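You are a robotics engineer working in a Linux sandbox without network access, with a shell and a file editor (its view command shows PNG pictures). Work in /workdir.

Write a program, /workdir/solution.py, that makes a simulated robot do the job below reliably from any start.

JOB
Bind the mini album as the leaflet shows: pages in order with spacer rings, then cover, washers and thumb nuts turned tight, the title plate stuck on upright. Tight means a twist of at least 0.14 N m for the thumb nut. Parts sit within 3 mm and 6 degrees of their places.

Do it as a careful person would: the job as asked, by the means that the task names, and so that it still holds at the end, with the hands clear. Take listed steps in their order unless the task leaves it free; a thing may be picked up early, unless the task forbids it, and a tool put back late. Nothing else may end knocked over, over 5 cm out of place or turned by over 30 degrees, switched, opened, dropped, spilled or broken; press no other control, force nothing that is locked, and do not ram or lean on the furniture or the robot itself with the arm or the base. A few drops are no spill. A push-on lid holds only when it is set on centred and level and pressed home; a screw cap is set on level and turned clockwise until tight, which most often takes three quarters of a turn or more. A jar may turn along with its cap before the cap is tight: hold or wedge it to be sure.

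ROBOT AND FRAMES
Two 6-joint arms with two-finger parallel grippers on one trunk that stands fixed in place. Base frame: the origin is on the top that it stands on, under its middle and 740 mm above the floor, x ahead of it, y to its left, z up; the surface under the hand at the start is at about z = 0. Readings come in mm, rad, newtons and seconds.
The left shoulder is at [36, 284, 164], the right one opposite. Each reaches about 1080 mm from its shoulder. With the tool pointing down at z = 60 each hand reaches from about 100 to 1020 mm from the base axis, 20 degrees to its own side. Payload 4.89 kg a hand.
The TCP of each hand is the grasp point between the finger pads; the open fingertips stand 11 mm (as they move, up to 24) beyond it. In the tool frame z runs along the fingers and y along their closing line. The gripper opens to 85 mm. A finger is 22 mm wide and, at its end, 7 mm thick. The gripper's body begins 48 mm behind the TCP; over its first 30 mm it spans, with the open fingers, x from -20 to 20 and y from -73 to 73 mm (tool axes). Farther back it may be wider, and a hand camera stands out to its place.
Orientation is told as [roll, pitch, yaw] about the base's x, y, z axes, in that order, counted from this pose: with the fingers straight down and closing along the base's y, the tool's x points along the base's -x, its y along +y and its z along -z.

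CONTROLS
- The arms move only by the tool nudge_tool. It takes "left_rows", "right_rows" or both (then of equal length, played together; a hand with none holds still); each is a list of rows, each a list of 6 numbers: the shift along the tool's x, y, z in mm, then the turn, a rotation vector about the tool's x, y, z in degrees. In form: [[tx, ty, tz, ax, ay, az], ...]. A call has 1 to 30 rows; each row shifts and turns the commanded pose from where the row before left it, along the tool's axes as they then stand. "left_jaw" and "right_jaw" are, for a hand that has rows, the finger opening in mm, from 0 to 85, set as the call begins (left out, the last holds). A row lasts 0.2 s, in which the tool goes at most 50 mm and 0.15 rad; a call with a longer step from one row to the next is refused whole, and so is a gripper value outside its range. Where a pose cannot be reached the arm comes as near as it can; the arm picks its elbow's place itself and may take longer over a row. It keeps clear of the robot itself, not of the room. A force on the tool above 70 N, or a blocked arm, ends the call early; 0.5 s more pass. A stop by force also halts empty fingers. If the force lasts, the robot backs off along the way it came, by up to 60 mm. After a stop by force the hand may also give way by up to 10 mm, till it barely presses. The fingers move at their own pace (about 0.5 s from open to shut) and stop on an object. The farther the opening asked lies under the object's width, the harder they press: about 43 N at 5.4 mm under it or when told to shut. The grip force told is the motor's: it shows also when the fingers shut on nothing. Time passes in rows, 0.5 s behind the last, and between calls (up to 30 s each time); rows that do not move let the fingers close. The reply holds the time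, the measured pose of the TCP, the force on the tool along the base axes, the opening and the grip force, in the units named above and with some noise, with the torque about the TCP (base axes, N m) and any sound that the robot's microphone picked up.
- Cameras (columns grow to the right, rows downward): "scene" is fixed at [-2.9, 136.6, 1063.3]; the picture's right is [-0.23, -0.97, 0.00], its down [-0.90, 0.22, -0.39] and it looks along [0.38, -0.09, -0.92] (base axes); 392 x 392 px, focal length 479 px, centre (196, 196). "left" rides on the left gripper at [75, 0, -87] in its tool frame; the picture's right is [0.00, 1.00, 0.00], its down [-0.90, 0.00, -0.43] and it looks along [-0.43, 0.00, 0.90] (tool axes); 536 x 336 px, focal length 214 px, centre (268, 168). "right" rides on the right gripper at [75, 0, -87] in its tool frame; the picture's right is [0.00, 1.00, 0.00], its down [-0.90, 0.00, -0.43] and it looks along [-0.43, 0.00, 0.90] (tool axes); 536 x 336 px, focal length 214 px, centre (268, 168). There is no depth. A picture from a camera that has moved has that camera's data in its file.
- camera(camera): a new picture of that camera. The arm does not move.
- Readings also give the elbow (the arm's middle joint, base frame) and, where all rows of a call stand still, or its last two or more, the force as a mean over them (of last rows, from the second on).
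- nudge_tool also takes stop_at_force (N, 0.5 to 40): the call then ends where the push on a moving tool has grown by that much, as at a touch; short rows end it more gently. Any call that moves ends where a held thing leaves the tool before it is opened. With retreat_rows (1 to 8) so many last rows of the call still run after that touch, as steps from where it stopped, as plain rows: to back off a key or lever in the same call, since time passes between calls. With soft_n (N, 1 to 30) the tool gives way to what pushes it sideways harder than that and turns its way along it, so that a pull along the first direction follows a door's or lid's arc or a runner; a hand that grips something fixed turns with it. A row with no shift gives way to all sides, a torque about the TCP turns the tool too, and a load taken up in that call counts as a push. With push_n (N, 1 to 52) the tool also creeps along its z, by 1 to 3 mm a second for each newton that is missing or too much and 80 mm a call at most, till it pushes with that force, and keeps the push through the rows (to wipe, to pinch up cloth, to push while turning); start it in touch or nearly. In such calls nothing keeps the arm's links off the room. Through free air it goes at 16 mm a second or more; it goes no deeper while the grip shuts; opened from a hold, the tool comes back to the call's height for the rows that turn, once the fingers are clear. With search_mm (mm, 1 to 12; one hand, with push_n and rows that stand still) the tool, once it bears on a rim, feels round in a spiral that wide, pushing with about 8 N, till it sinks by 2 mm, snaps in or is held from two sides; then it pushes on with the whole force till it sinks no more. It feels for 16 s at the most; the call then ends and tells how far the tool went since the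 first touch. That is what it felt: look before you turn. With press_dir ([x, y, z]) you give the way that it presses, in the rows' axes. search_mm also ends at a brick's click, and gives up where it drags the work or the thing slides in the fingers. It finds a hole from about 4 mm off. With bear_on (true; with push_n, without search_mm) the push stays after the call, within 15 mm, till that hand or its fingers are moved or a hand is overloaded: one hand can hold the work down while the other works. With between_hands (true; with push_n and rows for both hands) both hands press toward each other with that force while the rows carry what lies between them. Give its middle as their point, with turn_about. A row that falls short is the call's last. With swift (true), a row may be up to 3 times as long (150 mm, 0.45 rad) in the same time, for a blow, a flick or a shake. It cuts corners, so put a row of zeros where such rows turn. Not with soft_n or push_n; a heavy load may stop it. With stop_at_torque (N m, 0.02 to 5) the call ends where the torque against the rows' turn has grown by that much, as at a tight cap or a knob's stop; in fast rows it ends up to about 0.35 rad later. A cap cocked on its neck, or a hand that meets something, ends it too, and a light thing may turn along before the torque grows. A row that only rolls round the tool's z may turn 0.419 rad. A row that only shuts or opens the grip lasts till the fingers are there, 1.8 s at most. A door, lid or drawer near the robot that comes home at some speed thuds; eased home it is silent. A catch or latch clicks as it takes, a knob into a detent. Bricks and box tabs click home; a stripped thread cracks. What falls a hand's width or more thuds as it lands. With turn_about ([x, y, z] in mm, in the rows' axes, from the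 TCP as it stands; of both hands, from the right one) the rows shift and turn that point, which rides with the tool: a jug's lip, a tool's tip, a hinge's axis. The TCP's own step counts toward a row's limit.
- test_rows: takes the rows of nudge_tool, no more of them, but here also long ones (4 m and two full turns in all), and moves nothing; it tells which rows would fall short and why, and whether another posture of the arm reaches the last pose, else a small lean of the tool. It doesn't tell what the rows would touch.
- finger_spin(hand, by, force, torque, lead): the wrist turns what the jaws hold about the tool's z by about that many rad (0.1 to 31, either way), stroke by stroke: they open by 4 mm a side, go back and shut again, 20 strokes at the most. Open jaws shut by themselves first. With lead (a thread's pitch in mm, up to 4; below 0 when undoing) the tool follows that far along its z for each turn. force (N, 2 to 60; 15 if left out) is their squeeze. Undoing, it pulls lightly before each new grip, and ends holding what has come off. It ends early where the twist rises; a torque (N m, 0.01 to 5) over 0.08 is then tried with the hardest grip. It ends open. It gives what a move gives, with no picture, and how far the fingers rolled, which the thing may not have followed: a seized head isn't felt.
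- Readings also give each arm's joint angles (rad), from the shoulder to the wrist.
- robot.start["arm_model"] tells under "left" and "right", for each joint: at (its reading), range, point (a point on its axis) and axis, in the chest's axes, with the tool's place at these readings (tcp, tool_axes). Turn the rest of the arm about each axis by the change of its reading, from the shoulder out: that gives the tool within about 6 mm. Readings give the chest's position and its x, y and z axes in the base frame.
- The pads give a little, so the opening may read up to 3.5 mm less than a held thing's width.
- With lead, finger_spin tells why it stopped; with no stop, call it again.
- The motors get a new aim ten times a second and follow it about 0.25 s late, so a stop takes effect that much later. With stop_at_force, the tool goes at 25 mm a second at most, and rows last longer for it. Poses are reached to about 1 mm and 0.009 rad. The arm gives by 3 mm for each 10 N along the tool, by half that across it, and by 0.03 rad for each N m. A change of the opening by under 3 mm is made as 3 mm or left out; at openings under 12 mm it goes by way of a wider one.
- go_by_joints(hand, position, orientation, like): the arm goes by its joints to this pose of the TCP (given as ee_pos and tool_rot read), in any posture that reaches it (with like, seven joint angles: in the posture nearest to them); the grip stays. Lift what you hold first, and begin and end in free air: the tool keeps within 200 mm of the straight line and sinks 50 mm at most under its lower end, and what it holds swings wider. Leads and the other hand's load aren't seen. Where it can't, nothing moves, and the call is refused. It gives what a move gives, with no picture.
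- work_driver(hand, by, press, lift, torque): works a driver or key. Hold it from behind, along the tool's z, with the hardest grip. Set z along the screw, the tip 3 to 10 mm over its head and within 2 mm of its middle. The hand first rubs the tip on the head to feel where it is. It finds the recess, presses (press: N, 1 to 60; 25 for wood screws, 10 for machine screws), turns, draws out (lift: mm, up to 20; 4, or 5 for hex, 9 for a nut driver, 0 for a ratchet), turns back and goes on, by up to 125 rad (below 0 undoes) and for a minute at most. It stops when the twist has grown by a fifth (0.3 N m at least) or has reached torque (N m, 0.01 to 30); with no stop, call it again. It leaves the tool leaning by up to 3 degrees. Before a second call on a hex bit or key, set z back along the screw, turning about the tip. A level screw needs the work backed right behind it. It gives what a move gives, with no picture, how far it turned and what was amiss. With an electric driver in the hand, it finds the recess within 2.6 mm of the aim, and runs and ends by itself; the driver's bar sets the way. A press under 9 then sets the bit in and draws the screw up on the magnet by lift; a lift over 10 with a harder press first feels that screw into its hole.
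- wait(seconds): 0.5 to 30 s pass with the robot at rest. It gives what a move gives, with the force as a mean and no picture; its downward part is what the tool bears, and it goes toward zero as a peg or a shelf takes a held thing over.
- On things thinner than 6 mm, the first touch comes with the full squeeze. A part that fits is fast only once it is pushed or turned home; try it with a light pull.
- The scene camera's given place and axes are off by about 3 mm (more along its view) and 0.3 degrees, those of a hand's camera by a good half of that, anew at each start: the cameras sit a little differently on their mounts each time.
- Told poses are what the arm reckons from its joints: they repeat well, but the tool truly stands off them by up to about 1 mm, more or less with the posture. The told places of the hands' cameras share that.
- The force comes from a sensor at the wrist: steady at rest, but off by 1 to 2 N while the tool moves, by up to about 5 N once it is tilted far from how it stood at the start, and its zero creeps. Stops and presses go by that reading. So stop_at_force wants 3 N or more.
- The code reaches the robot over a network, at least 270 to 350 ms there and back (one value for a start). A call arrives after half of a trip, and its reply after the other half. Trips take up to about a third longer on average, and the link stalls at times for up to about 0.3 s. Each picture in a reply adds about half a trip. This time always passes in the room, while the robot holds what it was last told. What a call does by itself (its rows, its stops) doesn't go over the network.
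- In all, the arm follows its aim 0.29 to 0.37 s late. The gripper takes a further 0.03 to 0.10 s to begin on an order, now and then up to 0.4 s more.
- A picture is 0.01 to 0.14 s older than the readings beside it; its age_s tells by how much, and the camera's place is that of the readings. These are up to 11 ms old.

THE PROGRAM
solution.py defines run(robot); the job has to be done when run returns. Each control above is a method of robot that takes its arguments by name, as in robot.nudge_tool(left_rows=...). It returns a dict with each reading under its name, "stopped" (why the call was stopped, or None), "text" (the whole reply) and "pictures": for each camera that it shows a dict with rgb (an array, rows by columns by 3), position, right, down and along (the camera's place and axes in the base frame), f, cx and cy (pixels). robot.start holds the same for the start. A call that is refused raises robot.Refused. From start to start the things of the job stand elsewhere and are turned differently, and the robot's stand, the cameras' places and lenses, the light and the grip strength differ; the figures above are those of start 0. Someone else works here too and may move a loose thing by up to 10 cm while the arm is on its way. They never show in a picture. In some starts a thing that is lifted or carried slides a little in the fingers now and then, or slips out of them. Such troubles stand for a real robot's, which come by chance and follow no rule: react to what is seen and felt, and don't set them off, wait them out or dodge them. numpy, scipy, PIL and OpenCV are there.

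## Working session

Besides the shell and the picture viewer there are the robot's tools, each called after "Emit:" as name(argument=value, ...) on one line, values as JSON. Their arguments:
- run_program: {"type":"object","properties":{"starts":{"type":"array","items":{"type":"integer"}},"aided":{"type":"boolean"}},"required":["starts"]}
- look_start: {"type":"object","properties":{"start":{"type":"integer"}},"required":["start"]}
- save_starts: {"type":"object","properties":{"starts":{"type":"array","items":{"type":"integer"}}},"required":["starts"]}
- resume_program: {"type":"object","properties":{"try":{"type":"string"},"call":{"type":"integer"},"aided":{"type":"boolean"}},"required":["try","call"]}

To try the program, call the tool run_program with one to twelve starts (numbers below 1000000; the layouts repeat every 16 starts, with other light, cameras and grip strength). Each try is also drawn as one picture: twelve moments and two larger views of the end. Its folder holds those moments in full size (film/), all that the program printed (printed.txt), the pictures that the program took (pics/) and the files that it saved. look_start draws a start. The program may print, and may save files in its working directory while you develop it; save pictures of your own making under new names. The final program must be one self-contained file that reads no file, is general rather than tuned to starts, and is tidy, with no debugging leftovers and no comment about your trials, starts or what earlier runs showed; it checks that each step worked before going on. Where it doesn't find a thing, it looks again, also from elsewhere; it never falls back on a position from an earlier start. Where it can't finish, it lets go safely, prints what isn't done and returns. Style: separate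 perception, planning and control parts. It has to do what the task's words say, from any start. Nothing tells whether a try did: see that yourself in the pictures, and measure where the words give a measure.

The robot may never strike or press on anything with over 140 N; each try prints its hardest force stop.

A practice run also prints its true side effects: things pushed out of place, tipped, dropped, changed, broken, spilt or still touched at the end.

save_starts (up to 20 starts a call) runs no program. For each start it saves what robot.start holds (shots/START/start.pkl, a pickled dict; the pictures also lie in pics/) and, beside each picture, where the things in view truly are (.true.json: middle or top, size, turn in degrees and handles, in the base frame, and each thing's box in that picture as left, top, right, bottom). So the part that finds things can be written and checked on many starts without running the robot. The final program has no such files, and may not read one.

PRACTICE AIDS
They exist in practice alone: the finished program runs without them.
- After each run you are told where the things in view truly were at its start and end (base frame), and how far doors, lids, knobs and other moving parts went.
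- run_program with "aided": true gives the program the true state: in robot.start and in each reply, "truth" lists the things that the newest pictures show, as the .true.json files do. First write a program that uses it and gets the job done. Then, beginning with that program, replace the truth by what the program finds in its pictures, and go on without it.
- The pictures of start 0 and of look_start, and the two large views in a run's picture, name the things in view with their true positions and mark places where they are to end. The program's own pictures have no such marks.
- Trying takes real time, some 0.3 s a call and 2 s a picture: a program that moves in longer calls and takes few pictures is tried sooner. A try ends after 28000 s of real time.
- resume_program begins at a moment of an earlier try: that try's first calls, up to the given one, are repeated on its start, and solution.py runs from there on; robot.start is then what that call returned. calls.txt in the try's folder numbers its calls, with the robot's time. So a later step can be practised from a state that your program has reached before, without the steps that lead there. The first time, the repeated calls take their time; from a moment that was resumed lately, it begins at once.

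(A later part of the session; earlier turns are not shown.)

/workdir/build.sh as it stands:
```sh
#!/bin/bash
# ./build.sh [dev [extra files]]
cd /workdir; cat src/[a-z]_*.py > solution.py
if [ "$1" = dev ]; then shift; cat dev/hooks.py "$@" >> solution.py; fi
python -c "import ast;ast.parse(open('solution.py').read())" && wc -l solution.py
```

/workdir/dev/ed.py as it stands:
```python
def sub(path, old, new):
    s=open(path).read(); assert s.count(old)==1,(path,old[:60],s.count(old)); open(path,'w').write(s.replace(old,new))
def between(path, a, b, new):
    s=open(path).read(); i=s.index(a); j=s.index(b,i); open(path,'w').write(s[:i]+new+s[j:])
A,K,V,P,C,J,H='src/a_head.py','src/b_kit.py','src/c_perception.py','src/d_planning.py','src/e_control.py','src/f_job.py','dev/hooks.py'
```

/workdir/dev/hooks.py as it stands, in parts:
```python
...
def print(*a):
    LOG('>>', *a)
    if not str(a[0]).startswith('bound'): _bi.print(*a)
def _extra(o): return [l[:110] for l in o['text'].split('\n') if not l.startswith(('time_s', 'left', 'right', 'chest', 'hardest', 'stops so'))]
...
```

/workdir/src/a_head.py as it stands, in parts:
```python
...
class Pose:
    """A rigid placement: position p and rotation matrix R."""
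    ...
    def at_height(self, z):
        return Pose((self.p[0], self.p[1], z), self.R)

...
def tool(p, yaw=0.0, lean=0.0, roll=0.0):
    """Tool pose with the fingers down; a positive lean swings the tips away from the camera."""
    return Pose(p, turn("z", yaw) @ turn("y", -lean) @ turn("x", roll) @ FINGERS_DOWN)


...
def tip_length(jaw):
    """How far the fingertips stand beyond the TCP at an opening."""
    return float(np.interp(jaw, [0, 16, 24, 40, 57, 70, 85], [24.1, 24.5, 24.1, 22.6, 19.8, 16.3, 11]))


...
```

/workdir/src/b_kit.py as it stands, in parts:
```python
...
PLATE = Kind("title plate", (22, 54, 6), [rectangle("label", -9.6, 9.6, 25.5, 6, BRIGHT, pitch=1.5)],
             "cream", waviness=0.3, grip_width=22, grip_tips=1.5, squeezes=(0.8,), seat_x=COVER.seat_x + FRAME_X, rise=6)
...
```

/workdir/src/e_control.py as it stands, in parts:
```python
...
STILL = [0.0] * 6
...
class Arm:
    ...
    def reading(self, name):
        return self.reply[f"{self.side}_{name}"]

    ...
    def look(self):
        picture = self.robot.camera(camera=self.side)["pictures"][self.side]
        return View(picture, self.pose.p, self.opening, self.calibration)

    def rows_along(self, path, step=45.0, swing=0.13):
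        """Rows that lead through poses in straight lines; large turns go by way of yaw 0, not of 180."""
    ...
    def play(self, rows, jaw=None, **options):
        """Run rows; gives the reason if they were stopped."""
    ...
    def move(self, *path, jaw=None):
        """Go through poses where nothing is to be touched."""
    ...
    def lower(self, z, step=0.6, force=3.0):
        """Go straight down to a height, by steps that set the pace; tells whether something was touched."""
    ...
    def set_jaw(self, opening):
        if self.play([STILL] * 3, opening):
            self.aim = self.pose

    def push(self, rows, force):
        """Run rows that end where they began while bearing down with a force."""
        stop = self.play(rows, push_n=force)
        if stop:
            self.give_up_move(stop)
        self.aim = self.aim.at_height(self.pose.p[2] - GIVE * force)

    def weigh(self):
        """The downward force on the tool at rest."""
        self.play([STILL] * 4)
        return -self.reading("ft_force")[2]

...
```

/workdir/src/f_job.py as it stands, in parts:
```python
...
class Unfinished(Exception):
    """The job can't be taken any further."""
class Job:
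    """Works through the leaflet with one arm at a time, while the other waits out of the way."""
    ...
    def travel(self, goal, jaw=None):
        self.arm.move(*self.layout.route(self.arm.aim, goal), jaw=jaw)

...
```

View /workdir/view/show.png

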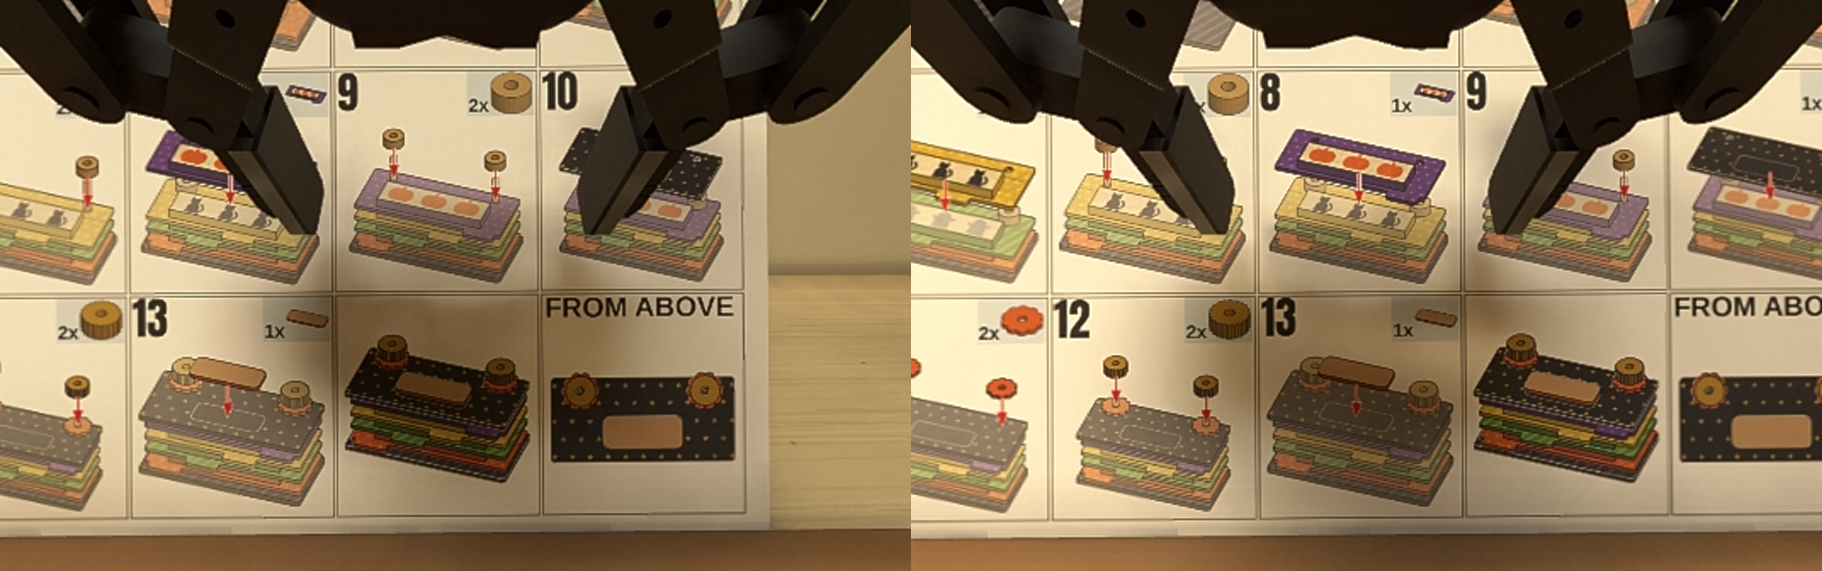

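```bash
cd /workdir && grep -h "heard" runs/03[01]*/full.txt runs/019*/full.txt runs/028*/full.txt | sed -E 's/\[[-0-9., ]*\] \[[-0-9., ]*\] \[[-0-9., ]*\]//' | cut -c1-150 | head -12; echo; grep -l "crack" runs/*/*.txt; grep -h -B2 -A1 "crack" runs/0{0,1,2}*/{log,printed}.txt 2>/dev/null | cut -c1-220 | head -24; awk '$1>=806 && $1<=830' runs/031_start8/full.txt | cut -c1-150
```

```text
runs/011_start0/log.txt
runs/012_start0/log.txt
runs/012_start13/log.txt
runs/012_start4/log.txt
runs/013_start0/log.txt
runs/013_start13/log.txt
runs/013_start4/log.txt
turn [389.4, 127.0, 90.0] [0.002, 0.009, -1.748] F [0.4, 0.6, 0.5] T [-0.01, 0.1, 0.0] w 20.3 42.8 t 795.7 []
    nutdone [([390.0, 127.0, 68.0], 137.0, 0), ([347.0, 235.0, 14.0], -70.0, 0)]
grip [370.2, 339.8, 41.8] [0.002, -0.004, 1.571] F [0.2, 0.2, 0.4] T [-0.02, 0.02, -0.01] w 16.1 9.8 t 813.9 ['heard: crack']
    plate [([369.0, 340.0, 103.0], -91.0, 0)]
--
grip 21 [369.6, 340.4, 42.0] [0.0, 0.0, 1.567] F [0.1, 0.1, 0.6] T [-0.01, 0.03, -0.01] w 21.7 0.3 t 27.1 []
grip 20.5 [369.6, 340.4, 42.0] [0.0, 0.0, 1.567] F [0.1, 0.0, 0.5] T [0.01, 0.02, 0.0] w 21.7 2.9 t 30.8 []
RESYNC [369.61208496 340.37800977  41.98488172] [-0.  0.  0.] [ 0. -0. -0.] ['heard: crack', 'stopped in row 4 (left hand): the held thing left the tool; the commanded pose is now the measured one']
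left go [369.6 340.4  42. ] -> [369.6, 340.4, 42.0] [0.0, 0.0, 1.567] F [0.0, 0.0, 0.5] w 20.3 0.0 stopped in row 4 (left hand): the held thing left the tool; the commanded pose is now the measured one [] t 34.2
grip 20 [369.6, 340.4, 42.0] [0.0, 0.0, 1.567] F [0.0, 0.0, 0.5] T [0.01, 0.01, 0.0] w 20.3 0.0 t 34.2 ['heard: crack', 'stopped in row 4 (left hand): the held thing left the tool; the commanded pose is now the measured 
    post [([370.0, 340.0, 19.0], -89.0, 0)]
--
grip 17 [369.6, 240.1, 42.2] [0.0, 0.0, 1.569] F [0.2, -0.1, 0.3] T [0.0, 0.03, 0.0] w 19.5 7.9 t 43.7 []
grip 16 [369.6, 240.1, 42.3] [0.0, 0.0, 1.569] F [0.1, -0.3, 0.2] T [0.03, 0.01, 0.0] w 18.7 10.3 t 47.4 []
grip 15 [369.6, 240.1, 42.3] [0.0, 0.0, 1.569] F [0.0, 0.2, 0.1] T [-0.05, 0.01, 0.0] w 17.9 11.5 t 51.2 ['heard: crack']
    post [([369.0, 240.0, 19.0], -90.0, 0)]
--
grip 17 [369.8, 239.5, 41.4] [0.0, -0.002, 1.567] F [0.3, 0.6, 0.5] T [-0.1, 0.05, 0.01] w 20.0 12.3 t 43.4 []
grip 16 [369.8, 239.5, 41.4] [0.0, -0.002, 1.567] F [0.4, 0.5, 0.5] T [-0.08, 0.05, 0.0] w 18.5 13.0 t 47.1 []
grip 15 [369.9, 239.5, 41.5] [0.0, -0.002, 1.567] F [0.6, 0.2, 0.3] T [-0.04, 0.08, 0.01] w 17.5 15.4 t 50.8 ['heard: crack']
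    post [([370.0, 240.0, 19.0], -90.0, 0)]
--
1.5 (21.3, 3.4, False, [0.2, -0.1, 0.9]) (21.3, 3.7, False, [0.2, -0.2, -0.2]) [([370.0, 340.0, 25.0], -90.0, 1)]
1.5 (21.3, 4.2, False, [0.2, 0.2, 3.0]) (21.3, 3.4, False, [0.2, -0.3, 0.1]) [([370.0, 341.0, 25.0], -90.0, 0)]
806 1712.0 nudge_ l 5 {} [310.8, 87.0, 89.2] [0.0, 0.002, 1.554] [-0.3, -0.4, -0.6] 21.6 1.5 []
807 1713.9 nudge_ l 4 {} [310.8, 87.0, 89.2] [0.0, 0.002, 1.554] [-0.2, -0.5, -0.6] 21.6 1.1 []
809 1717.5 nudge_ l 10 {'stop_at_force': 3} [311.8, 86.8, 84.7] [0.0, 0.002, 1.554] [-0.6, -0.3, -0.6] 21.6 1.5 []
810 1719.3 nudge_ l 3 {'left_jaw': 33.0} [311.8, 86.8, 84.6] [0.0, 0.002, 1.554] [-0.5, -0.1, -0.4] 33.6 0.1 []
811 1720.8 nudge_ l 2 {'left_jaw': 33.0} [311.5, 87.0, 107.5] [0.0, 0.002, 1.554] [-0.3, -0.6, -0.9] 33.6 0.0 []
812 1722.8 nudge_ l 3 {'left_jaw': 0.0} [311.5, 87.0, 107.4] [0.0, 0.002, 1.554] [-0.2, -0.7, -1.3] 0.0 17.0 []
813 1724.3 nudge_ l 2 {} [311.8, 86.8, 93.4] [0.0, 0.002, 1.554] [-0.5, -0.2, -0.1] 0.0 17.3 []
814 1727.5 nudge_ l 14 {'stop_at_force': 3.0} [311.7, 86.9, 88.9] [0.0, 0.002, 1.554] [0.0, -0.5, 0.4] 0.0 11.2 ['stopped in row 11 (left hand): the f
815 1732.6 nudge_ l 20 {'push_n': 20} [311.8, 86.8, 88.4] [0.0, 0.002, 1.554] [-4.9, 3.6, 22.1] 0.0 10.7 []
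816 1734.0 nudge_ l 2 {} [311.5, 86.8, 91.6] [0.0, 0.002, 1.554] [0.0, -0.4, -0.7] 0.0 16.9 []
817 1735.5 nudge_ l 2 {'left_jaw': 33.0} [311.3, 86.1, 106.0] [0.003, -0.003, 1.544] [0.0, -0.3, -1.1] 32.8 0.0 []
818 1737.0 nudge_ l 2 {} [311.2, 86.6, 82.7] [0.003, -0.003, 1.544] [0.2, -0.1, -0.2] 32.8 0.1 []
819 1743.4 nudge_ l 3 {'left_jaw': 26.0} [311.2, 86.6, 82.8] [0.003, -0.003, 1.553] [-0.1, -0.2, 0.5] 26.0 0.3 []
820 1745.2 nudge_ l 4 {} [311.2, 86.6, 82.7] [0.003, -0.003, 1.553] [0.3, -0.1, 0.5] 26.0 0.1 []
821 1747.1 nudge_ l 3 {'left_jaw': 21.2} [311.2, 86.6, 83.0] [0.003, -0.003, 1.553] [0.3, 0.1, 0.6] 20.8 9.0 []
822 1749.0 nudge_ l 4 {} [311.2, 86.6, 83.0] [0.003, -0.003, 1.553] [0.3, 0.2, 0.6] 20.8 9.4 []
823 1750.8 nudge_ l 4 {} [311.1, 87.0, 84.9] [0.003, -0.003, 1.553] [-0.2, -0.2, -0.3] 20.8 9.3 []
824 1752.6 nudge_ l 4 {} [311.1, 87.0, 84.9] [0.003, -0.003, 1.553] [-0.2, -0.2, -0.1] 20.8 9.7 []
826 1755.3 nudge_ l 5 {} [310.9, 86.8, 88.1] [0.003, -0.003, 1.553] [0.0, -0.5, -0.6] 20.8 9.2 []
827 1757.1 nudge_ l 4 {} [310.9, 86.8, 88.1] [0.003, -0.003, 1.553] [0.0, -0.5, -0.7] 20.8 9.3 []
829 1760.9 nudge_ l 10 {'stop_at_force': 3} [310.7, 87.1, 83.4] [0.003, -0.003, 1.553] [-0.1, -0.5, -0.5] 20.8 9.0 []
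830 1762.8 nudge_ l 3 {'left_jaw': 33.0} [310.7, 87.1, 83.4] [0.003, -0.003, 1.553] [-0.2, -0.7, -0.7] 33.6 0.1 []
```

View /workdir/runs/029_start8/film.png

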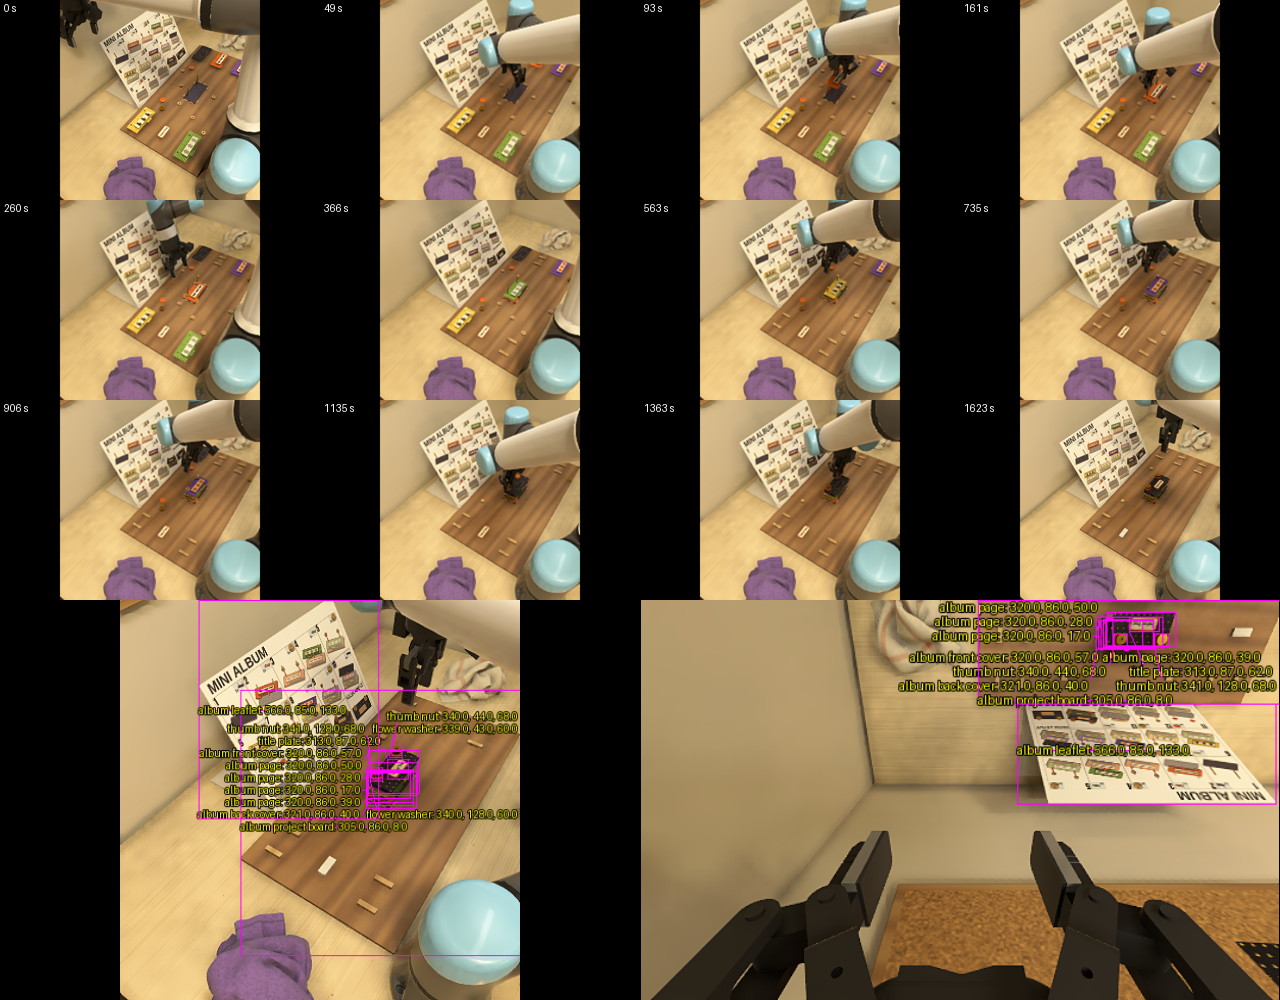

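```bash
cd /workdir && grep -B1 -A2 "'stop_at_force': 4" runs/030_start8/full.txt | cut -c1-165; grep -E "push_n" runs/030_start8/full.txt | cut -c1-165
```

```text
740 1586.5 nudge_ l 2 {} [312.3, 128.6, 84.9] [0.0, -0.002, -0.002] [-0.1, -0.5, 0.0] 0.0 16.9 []
741 1591.0 nudge_ l 16 {'stop_at_force': 4} [311.8, 117.9, 84.6] [0.0, -0.002, -0.004] [0.0, 0.1, -0.3] 0.0 17.0 ['stopped in row 16 (left hand): the force on the to
742 1592.6 nudge_ l 3 {} [312.3, 131.1, 122.7] [0.0, -0.002, -0.002] [-0.5, -0.5, -0.8] 0.0 17.0 []
744 1594.7 nudge_ l 2 {} [311.8, 86.8, 122.5] [0.0, -0.002, -0.002] [-0.1, -0.1, -0.6] 0.0 17.4 []
--
751 1609.7 nudge_ l 2 {} [310.1, 44.4, 84.2] [0.0, 0.005, 0.007] [-0.4, -0.8, 0.3] 0.0 16.5 []
752 1613.9 nudge_ l 16 {'stop_at_force': 4} [310.8, 55.0, 83.8] [-0.002, 0.004, -0.002] [0.0, -0.6, 0.1] 0.0 16.7 []
753 1615.5 nudge_ l 3 {} [310.4, 43.2, 123.2] [0.004, -0.003, -0.002] [0.3, -0.2, -1.2] 0.0 17.6 []
755 1617.6 nudge_ l 2 {} [310.9, 86.8, 123.0] [0.002, -0.003, -0.002] [-0.1, -0.5, -0.8] 0.0 16.8 []
--
762 1632.9 nudge_ l 2 {} [311.4, 128.8, 83.9] [0.004, -0.003, -0.002] [-0.3, -0.8, -0.2] 0.0 17.1 []
763 1637.0 nudge_ l 16 {'stop_at_force': 4} [311.8, 119.7, 83.7] [0.005, -0.003, -0.002] [-0.6, 1.2, -0.5] 0.0 17.1 ['stopped in row 16 (left hand): the force on the
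764 1638.7 nudge_ l 3 {} [312.3, 130.7, 122.7] [-0.004, 0.003, 0.007] [0.5, -0.7, -1.1] 0.0 17.1 []
766 1640.6 nudge_ l 2 {} [311.5, 86.7, 122.7] [-0.004, 0.003, 0.007] [-0.4, -0.2, -0.7] 0.0 17.5 []
--
773 1655.6 nudge_ l 2 {} [310.6, 44.3, 83.4] [-0.005, 0.0, -0.002] [-0.3, -0.8, -0.4] 0.0 16.8 []
774 1659.9 nudge_ l 16 {'stop_at_force': 4} [310.7, 55.4, 83.1] [-0.007, 0.0, -0.002] [-0.3, -0.7, -0.2] 0.0 17.1 []
775 1661.7 nudge_ l 3 {} [310.4, 42.0, 122.9] [0.002, 0.005, -0.002] [-0.1, -0.8, -0.6] 0.0 17.0 []
777 1664.4 nudge_ l 5 {'left_jaw': 60.0} [304.4, 84.3, 270.7] [0.003, -0.002, 0.003] [-0.2, -0.8, -0.6] 60.5 0.1 []
747 1604.6 nudge_ l 20 {'push_n': 4} [311.8, 86.7, 88.6] [0.0, -0.002, -0.002] [-0.8, 0.1, 5.5] 0.0 11.0 []
758 1627.7 nudge_ l 20 {'push_n': 9} [310.7, 86.9, 88.5] [0.004, -0.003, -0.002] [-2.6, 1.4, 10.6] 0.0 10.3 []
769 1650.5 nudge_ l 20 {'push_n': 20} [311.7, 86.6, 88.3] [-0.004, 0.002, 0.007] [-4.6, 2.6, 19.4] 0.0 11.6 []
```

```bash
cd /workdir && cat > dev/x1.py <<'E'

def _tilt(job):
    arm = job.arm
    def plate():
        t = arm.look().truth
        d = {x['name'][-5:]: x for x in t if 'plate' in x['name'] or 'front' in x['name']}
        return [(k, x['centre'], x['tilt']) for k, x in d.items()]
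    at = lambda z: tool(job.album((-19.5, 0, z + tip_length(57))), job.album.yaw + 90)
    job.travel(at(52.5), jaw=70); arm.set_jaw(48); _bi.print('grip', arm.opening, arm.reading('grip_force'), plate())
    arm.move(at(70)); arm.move(at(180))
    p = at(180).p
    for lean in (0, -30, -60, -85, -105, -125):
        try: arm.move(tool(p + (0, 0, 40), 90, lean))
        except Mishap as e: _bi.print(e); break
        arm.weigh(); _bi.print(lean, plate())
    arm.move(tool(p + (0, 0, 40), 90, -60), at(180)); arm.move(at(70)); arm.lower(at(50).p[2]); arm.set_jaw(70); _bi.print(plate())
_old_stick = Job.stick_on
def _stick(job, step):
    if _PRESS: _old_stick(job, step)
    _tilt(job)
    raise Unfinished('x')
Job.stick_on = _stick
_PRESS = True
E
./build.sh dev dev/resume.py dev/x1.py
```

```text
1610 solution.py
```

Emit:
resume_program(try="029_start8", call=721, aided=true)

```text
start 8: the program ran to its end; ended at 1669 s after 57 calls; force stops 0; side effects: none; picture: runs/033_start8/film.png
truly, at the start (base frame, mm): album page middle [320.0, -170.0, 21.0], turned -90.0 degrees; spacer ring middle [242.0, 73.0, 12.0], turned -72.0 degrees; album page middle [215.0, 340.0, 21.0], turned -90.0 degrees; spacer ring middle [436.0, -1.0, 12.0], turned 177.0 degrees; spacer ring middle [197.0, 258.0, 12.0], turned -87.0 degrees; album page middle [420.0, 340.0, 21.0], turned -90.0 degrees; spacer ring middle [344.0, 185.0, 12.0], turned -93.0 degrees; album page middle [215.0, -170.0, 21.0], turned -90.0 degrees; spacer ring middle [264.0, 218.0, 12.0], turned 46.0 degrees; spacer ring middle [392.0, 88.0, 12.0], turned -16.0 degrees; album front cover middle [421.0, -170.0, 18.0], turned -90.0 degrees; title plate middle [320.0, 340.0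, 19.0], turned -90.0 degrees; flower washer middle [410.0, 210.0, 18.0], turned -90.0 degrees; flower washer middle [410.0, -40.0, 18.0], turned -90.0 degrees; thumb nut middle [389.0, 249.0, 14.0], turned -90.0 degrees; album leaflet middle [566.0, 85.0, 133.0], turned -90.0 degrees
truly, at the end (base frame, mm): album page middle [320.0, 86.0, 19.0], turned -90.0 degrees; album page middle [321.0, 86.0, 30.0], turned -91.0 degrees; album page middle [322.0, 86.0, 41.0], turned -90.0 degrees; album page middle [322.0, 86.0, 52.0], turned -90.0 degrees; album front cover middle [323.0, 86.0, 59.0], turned -90.0 degrees; title plate middle [315.0, 87.0, 64.0], turned -91.0 degrees; flower washer middle [343.0, 127.0, 61.0], turned -92.0 degrees; flower washer middle [343.0, 43.0, 61.0], turned -90.0 degrees; thumb nut middle [344.0, 128.0, 68.0], turned 165.0 degrees; thumb nut middle [343.0, 44.0, 68.0], turned 179.0 degrees; album back cover middle [322.0, 86.0, 42.0], turned -90.0 degrees; album project board middle [305.0, 86.0, 8.0], turned -90.0 degrees; album leaflet middle [566.0, 85.0, 133.0], turned -90.0 degrees
grip 56.7 20.7 [('cover', [320.0, 86.0, 57.0], 0), ('plate', [313.0, 87.0, 62.0], 0)]
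0 [('cover', [320.0, 87.0, 225.0], 0), ('plate', [312.0, 88.0, 230.0], 0)]
-30 [('cover', [320.0, 80.0, 227.0], 30), ('plate', [313.0, 83.0, 230.0], 30)]
-60 [('cover', [320.0, 75.0, 232.0], 60), ('plate', [313.0, 80.0, 233.0], 60)]
-85 [('cover', [320.0, 73.0, 237.0], 85), ('plate', [312.0, 78.0, 237.0], 85)]
-105 [('cover', [320.0, 74.0, 242.0], 105), ('plate', [313.0, 78.0, 240.0], 105)]
-125 [('cover', [321.0, 76.0, 246.0], 125), ('plate', [313.0, 79.0, 243.0], 125)]
[('cover', [323.0, 86.0, 59.0], 4), ('plate', [315.0, 87.0, 64.0], 4)]
Stopped: x
Not done: title plate at 59 mm
```

```bash
cd /workdir && sed -i 's/^_PRESS = True/_PRESS = False/' dev/x1.py && ./build.sh dev dev/resume.py dev/x1.py
```

```text
1610 solution.py
```

Emit:
resume_program(try="029_start8", call=721, aided=true)

```text
start 8: the program ran to its end; ended at 1633 s after 44 calls; force stops 0; side effects: none; picture: runs/034_start8/film.png
truly, at the start (base frame, mm): album page middle [320.0, -170.0, 21.0], turned -90.0 degrees; spacer ring middle [242.0, 73.0, 12.0], turned -72.0 degrees; album page middle [215.0, 340.0, 21.0], turned -90.0 degrees; spacer ring middle [436.0, -1.0, 12.0], turned 177.0 degrees; spacer ring middle [197.0, 258.0, 12.0], turned -87.0 degrees; album page middle [420.0, 340.0, 21.0], turned -90.0 degrees; spacer ring middle [344.0, 185.0, 12.0], turned -93.0 degrees; album page middle [215.0, -170.0, 21.0], turned -90.0 degrees; spacer ring middle [264.0, 218.0, 12.0], turned 46.0 degrees; spacer ring middle [392.0, 88.0, 12.0], turned -16.0 degrees; album front cover middle [421.0, -170.0, 18.0], turned -90.0 degrees; title plate middle [320.0, 340.0, 19.0], turned -90.0 degrees; flower washer middle [410.0, 210.0, 18.0], turned -90.0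 degrees; flower washer middle [410.0, -40.0, 18.0], turned -90.0 degrees; thumb nut middle [389.0, 249.0, 14.0], turned -90.0 degrees; album leaflet middle [566.0, 85.0, 133.0], turned -90.0 degrees
truly, at the end (base frame, mm): album page middle [320.0, 87.0, 20.0], turned -91.0 degrees; album page middle [321.0, 87.0, 31.0], turned -91.0 degrees; album page middle [321.0, 86.0, 41.0], turned -91.0 degrees; album page middle [320.0, 85.0, 52.0], turned -90.0 degrees; album front cover middle [321.0, 85.0, 59.0], turned -91.0 degrees; title plate middle [313.0, 85.0, 64.0], turned -91.0 degrees; flower washer middle [341.0, 127.0, 64.0], turned -92.0 degrees; flower washer middle [340.0, 43.0, 61.0], turned -89.0 degrees; thumb nut middle [341.0, 127.0, 72.0], turned 165.0 degrees; thumb nut middle [340.0, 43.0, 68.0], turned 179.0 degrees; album back cover middle [321.0, 86.0, 42.0], turned -91.0 degrees; album project board middle [305.0, 86.0, 8.0], turned -90.0 degrees; album leaflet middle [566.0, 85.0, 133.0], turned -90.0 degrees
grip 56.7 17.2 [('cover', [320.0, 87.0, 57.0], 0), ('plate', [313.0, 87.0, 62.0], 0)]
0 [('cover', [320.0, 86.0, 224.0], 0), ('plate', [313.0, 86.0, 228.0], 0)]
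-30 [('cover', [321.0, 79.0, 227.0], 30), ('plate', [313.0, 81.0, 230.0], 30)]
-60 [('cover', [321.0, 73.0, 232.0], 60), ('plate', [313.0, 77.0, 234.0], 60)]
-85 [('cover', [320.0, 71.0, 238.0], 85), ('plate', [313.0, 75.0, 238.0], 85)]
-105 [('cover', [320.0, 71.0, 244.0], 105), ('plate', [313.0, 76.0, 242.0], 105)]
-125 [('cover', [320.0, 74.0, 249.0], 125), ('plate', [313.0, 77.0, 246.0], 125)]
[('cover', [321.0, 85.0, 59.0], 2), ('plate', [313.0, 85.0, 64.0], 2)]
Stopped: x
Not done: title plate at 59 mm
```

```bash
cd /workdir && cp dev/x1.py dev/x_tilt.py && cat > dev/x1.py <<'E'

def _pull(job, step, R):
    arm = job.arm
    def plate():
        t = arm.look().truth
        return [int(x['centre'][2]) for x in t if 'plate' in x['name'] or 'front' in x['name']]
    at = lambda z: Pose(job.album(step.seat.p + (0, 0, z + tip_length(22))), R)
    arm.move(at(25), jaw=33); arm.move(at(1.8)); arm.set_jaw(26); w0 = arm.weigh(); arm.set_jaw(20.8); w1 = arm.weigh(); z0 = arm.pose.p[2]
    out = []
    for z in (2.3, 2.8, 3.3, 3.8, 4.5, 7):
        arm.play(arm.rows_along([at(z)], 0.5) + [STILL] * 4); arm.aim = at(z); out.append((round(arm.pose.p[2] - z0, 1), -arm.reading('ft_force')[2]))
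    _bi.print('pull', w0, w1, arm.reading('grip_force'), [(float(a), b) for a, b in out], plate())
    arm.lower(at(1.5).p[2], force=3); arm.set_jaw(33); arm.move(at(25), jaw=33); arm.set_jaw(0)
def _stick(job, step):
    R = job.arm.aim.R; arm = job.arm
    _pull(job, step, R)
    for f, n in ((30, 1), (45, 2)):
        pose = Pose(job.album(step.seat.p + (0, 0, PLATE.size[2] + tip_length(0))), R)
        arm.move(pose + (0, 0, 5)); arm.lower(pose.p[2] - 3)
        for _ in range(n): arm.push([STILL] * 30, f)
        _bi.print('pressed', f, arm.reading('ft_force'), arm.pose.p, _extra(arm.reply))
        arm.move(arm.aim.at_height(pose.p[2] + 5))
        _pull(job, step, R)
    raise Unfinished('x')
Job.stick_on = _stick
E
./build.sh dev dev/resume.py dev/x1.py
```

```text
1612 solution.py
```

Emit:
resume_program(try="029_start8", call=721, aided=true)

```text
start 8: the program ran to its end; ended at 2067 s after 358 calls; force stops 1, the hardest at 70 N; side effects: none; picture: runs/035_start8/film.png
truly, at the start (base frame, mm): album page middle [320.0, -170.0, 21.0], turned -90.0 degrees; spacer ring middle [242.0, 73.0, 12.0], turned -72.0 degrees; album page middle [215.0, 340.0, 21.0], turned -90.0 degrees; spacer ring middle [436.0, -1.0, 12.0], turned 177.0 degrees; spacer ring middle [197.0, 258.0, 12.0], turned -87.0 degrees; album page middle [420.0, 340.0, 21.0], turned -90.0 degrees; spacer ring middle [344.0, 185.0, 12.0], turned -93.0 degrees; album page middle [215.0, -170.0, 21.0], turned -90.0 degrees; spacer ring middle [264.0, 218.0, 12.0], turned 46.0 degrees; spacer ring middle [392.0, 88.0, 12.0], turned -16.0 degrees; album front cover middle [421.0, -170.0, 18.0], turned -90.0 degrees; title plate middle [320.0, 340.0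, 19.0], turned -90.0 degrees; flower washer middle [410.0, 210.0, 18.0], turned -90.0 degrees; flower washer middle [410.0, -40.0, 18.0], turned -90.0 degrees; thumb nut middle [389.0, 249.0, 14.0], turned -90.0 degrees; album leaflet middle [566.0, 85.0, 133.0], turned -90.0 degrees
truly, at the end (base frame, mm): album page middle [319.0, 87.0, 17.0], turned -90.0 degrees; album page middle [320.0, 87.0, 28.0], turned -90.0 degrees; album page middle [320.0, 86.0, 39.0], turned -90.0 degrees; album page middle [319.0, 86.0, 50.0], turned -90.0 degrees; album front cover middle [320.0, 87.0, 57.0], turned -90.0 degrees; title plate middle [314.0, 85.0, 62.0], turned -91.0 degrees; flower washer middle [339.0, 128.0, 60.0], turned -93.0 degrees; flower washer middle [339.0, 44.0, 60.0], turned -91.0 degrees; thumb nut middle [340.0, 128.0, 68.0], turned 165.0 degrees; thumb nut middle [339.0, 44.0, 68.0], turned 179.0 degrees; album back cover middle [320.0, 86.0, 40.0], turned -90.0 degrees; album project board middle [305.0, 86.0, 8.0], turned -90.0 degrees; album leaflet middle [566.0, 85.0, 133.0], turned -90.0 degrees
pull 0.8 0.3 1.3 [(0.0, 0.3), (0.7, 0.4), (1.2, 0.6), (1.9, 0.6), (3.0, 0.7), (4.7, 1.0)] [57, 66]
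title plate at 59 mm: the left arm stopped: stopped in row 11 (left hand): the force on the tool passed its limit at 70 N (the readings are from after the stop); the commanded pose is now the measured one
title plate at 59 mm: it isn't where it was seen
title plate at 59 mm: it isn't where it was seen
title plate at 59 mm: it isn't where it was seen
title plate at 59 mm: it isn't where it was seen
Stopped: no loose title plate is to be seen
Not done: title plate at 59 mm
```

```bash
cd /workdir && python - <<'E'
import sys;sys.path.insert(0,'dev')
from ed import *
between('dev/x1.py','    _pull(job, step, R)\n    for f','        arm.move(arm.aim.at_height(pose','''    for f, n in ((15, 10), (30, 25), (48, 60)):
        pose = Pose(job.album(step.seat.p + (0, 0, PLATE.size[2] + tip_length(0))), R)
        arm.set_jaw(0); arm.move(pose + (0, 0, 5)); arm.lower(pose.p[2] - 3)
        goal = arm.aim + (0, 0, -0.3 * f)
        arm.play(arm.rows_along([goal], 0.8) + [STILL] * n); arm.aim = goal
        _bi.print('pressed', f, arm.reading('ft_force'), arm.pose.p, _extra(arm.reply))
''')
E
./build.sh dev dev/resume.py dev/x1.py
```

```text
1612 solution.py
```

Emit:
resume_program(try="029_start8", call=721, aided=true)

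```text
start 8: the program ran to its end; ended at 1740 s after 85 calls; force stops 0; side effects: none; picture: runs/036_start8/film.png
truly, at the start (base frame, mm): album page middle [320.0, -170.0, 21.0], turned -90.0 degrees; spacer ring middle [242.0, 73.0, 12.0], turned -72.0 degrees; album page middle [215.0, 340.0, 21.0], turned -90.0 degrees; spacer ring middle [436.0, -1.0, 12.0], turned 177.0 degrees; spacer ring middle [197.0, 258.0, 12.0], turned -87.0 degrees; album page middle [420.0, 340.0, 21.0], turned -90.0 degrees; spacer ring middle [344.0, 185.0, 12.0], turned -93.0 degrees; album page middle [215.0, -170.0, 21.0], turned -90.0 degrees; spacer ring middle [264.0, 218.0, 12.0], turned 46.0 degrees; spacer ring middle [392.0, 88.0, 12.0], turned -16.0 degrees; album front cover middle [421.0, -170.0, 18.0], turned -90.0 degrees; title plate middle [320.0, 340.0, 19.0], turned -90.0 degrees; flower washer middle [410.0, 210.0, 18.0], turned -90.0 degrees; flower washer middle [410.0, -40.0, 18.0], turned -90.0 degrees; thumb nut middle [389.0, 249.0, 14.0], turned -90.0 degrees; album leaflet middle [566.0, 85.0, 133.0], turned -90.0 degrees
truly, at the end (base frame, mm): album page middle [319.0, 86.0, 17.0], turned -90.0 degrees; album page middle [320.0, 86.0, 28.0], turned -90.0 degrees; album page middle [320.0, 86.0, 39.0], turned -90.0 degrees; album page middle [320.0, 86.0, 50.0], turned -90.0 degrees; album front cover middle [320.0, 86.0, 57.0], turned -90.0 degrees; title plate middle [312.0, 86.0, 62.0], turned -91.0 degrees; flower washer middle [340.0, 128.0, 60.0], turned -92.0 degrees; flower washer middle [340.0, 44.0, 60.0], turned -91.0 degrees; thumb nut middle [340.0, 128.0, 68.0], turned 166.0 degrees; thumb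 nut middle [340.0, 44.0, 68.0], turned 179.0 degrees; album back cover middle [320.0, 86.0, 40.0], turned -90.0 degrees; album project board middle [305.0, 86.0, 8.0], turned -90.0 degrees; album leaflet middle [567.0, 85.0, 133.0], turned -90.0 degrees
pressed 15 [-2.8, 1.4, 11.0] [311.7  86.8  88.5] []
pull 0.5 -0.1 1.4 [(1.0, 0.1), (1.0, 0.3), (2.1, 0.5), (2.9, 0.3), (2.9, 0.3), (5.6, 0.6)] [57, 68]
pressed 30 [-3.7, 1.9, 22.7] [312.2  85.9  88. ] []
pull 0.4 0.3 1.1 [(0.0, 0.1), (0.8, 0.6), (2.0, 0.7), (2.0, 0.8), (2.9, 0.6), (5.5, 0.7)] [57, 68]
pressed 48 [-6.1, 2.4, 36.6] [312.2  86.2  87.7] []
pull 0.3 -0.0 1.7 [(0.0, -0.1), (1.1, 0.2), (2.0, 0.4), (2.0, 0.2), (2.8, 0.6), (5.6, 0.5)] [57, 67]
Stopped: x
Not done: title plate at 59 mm
```

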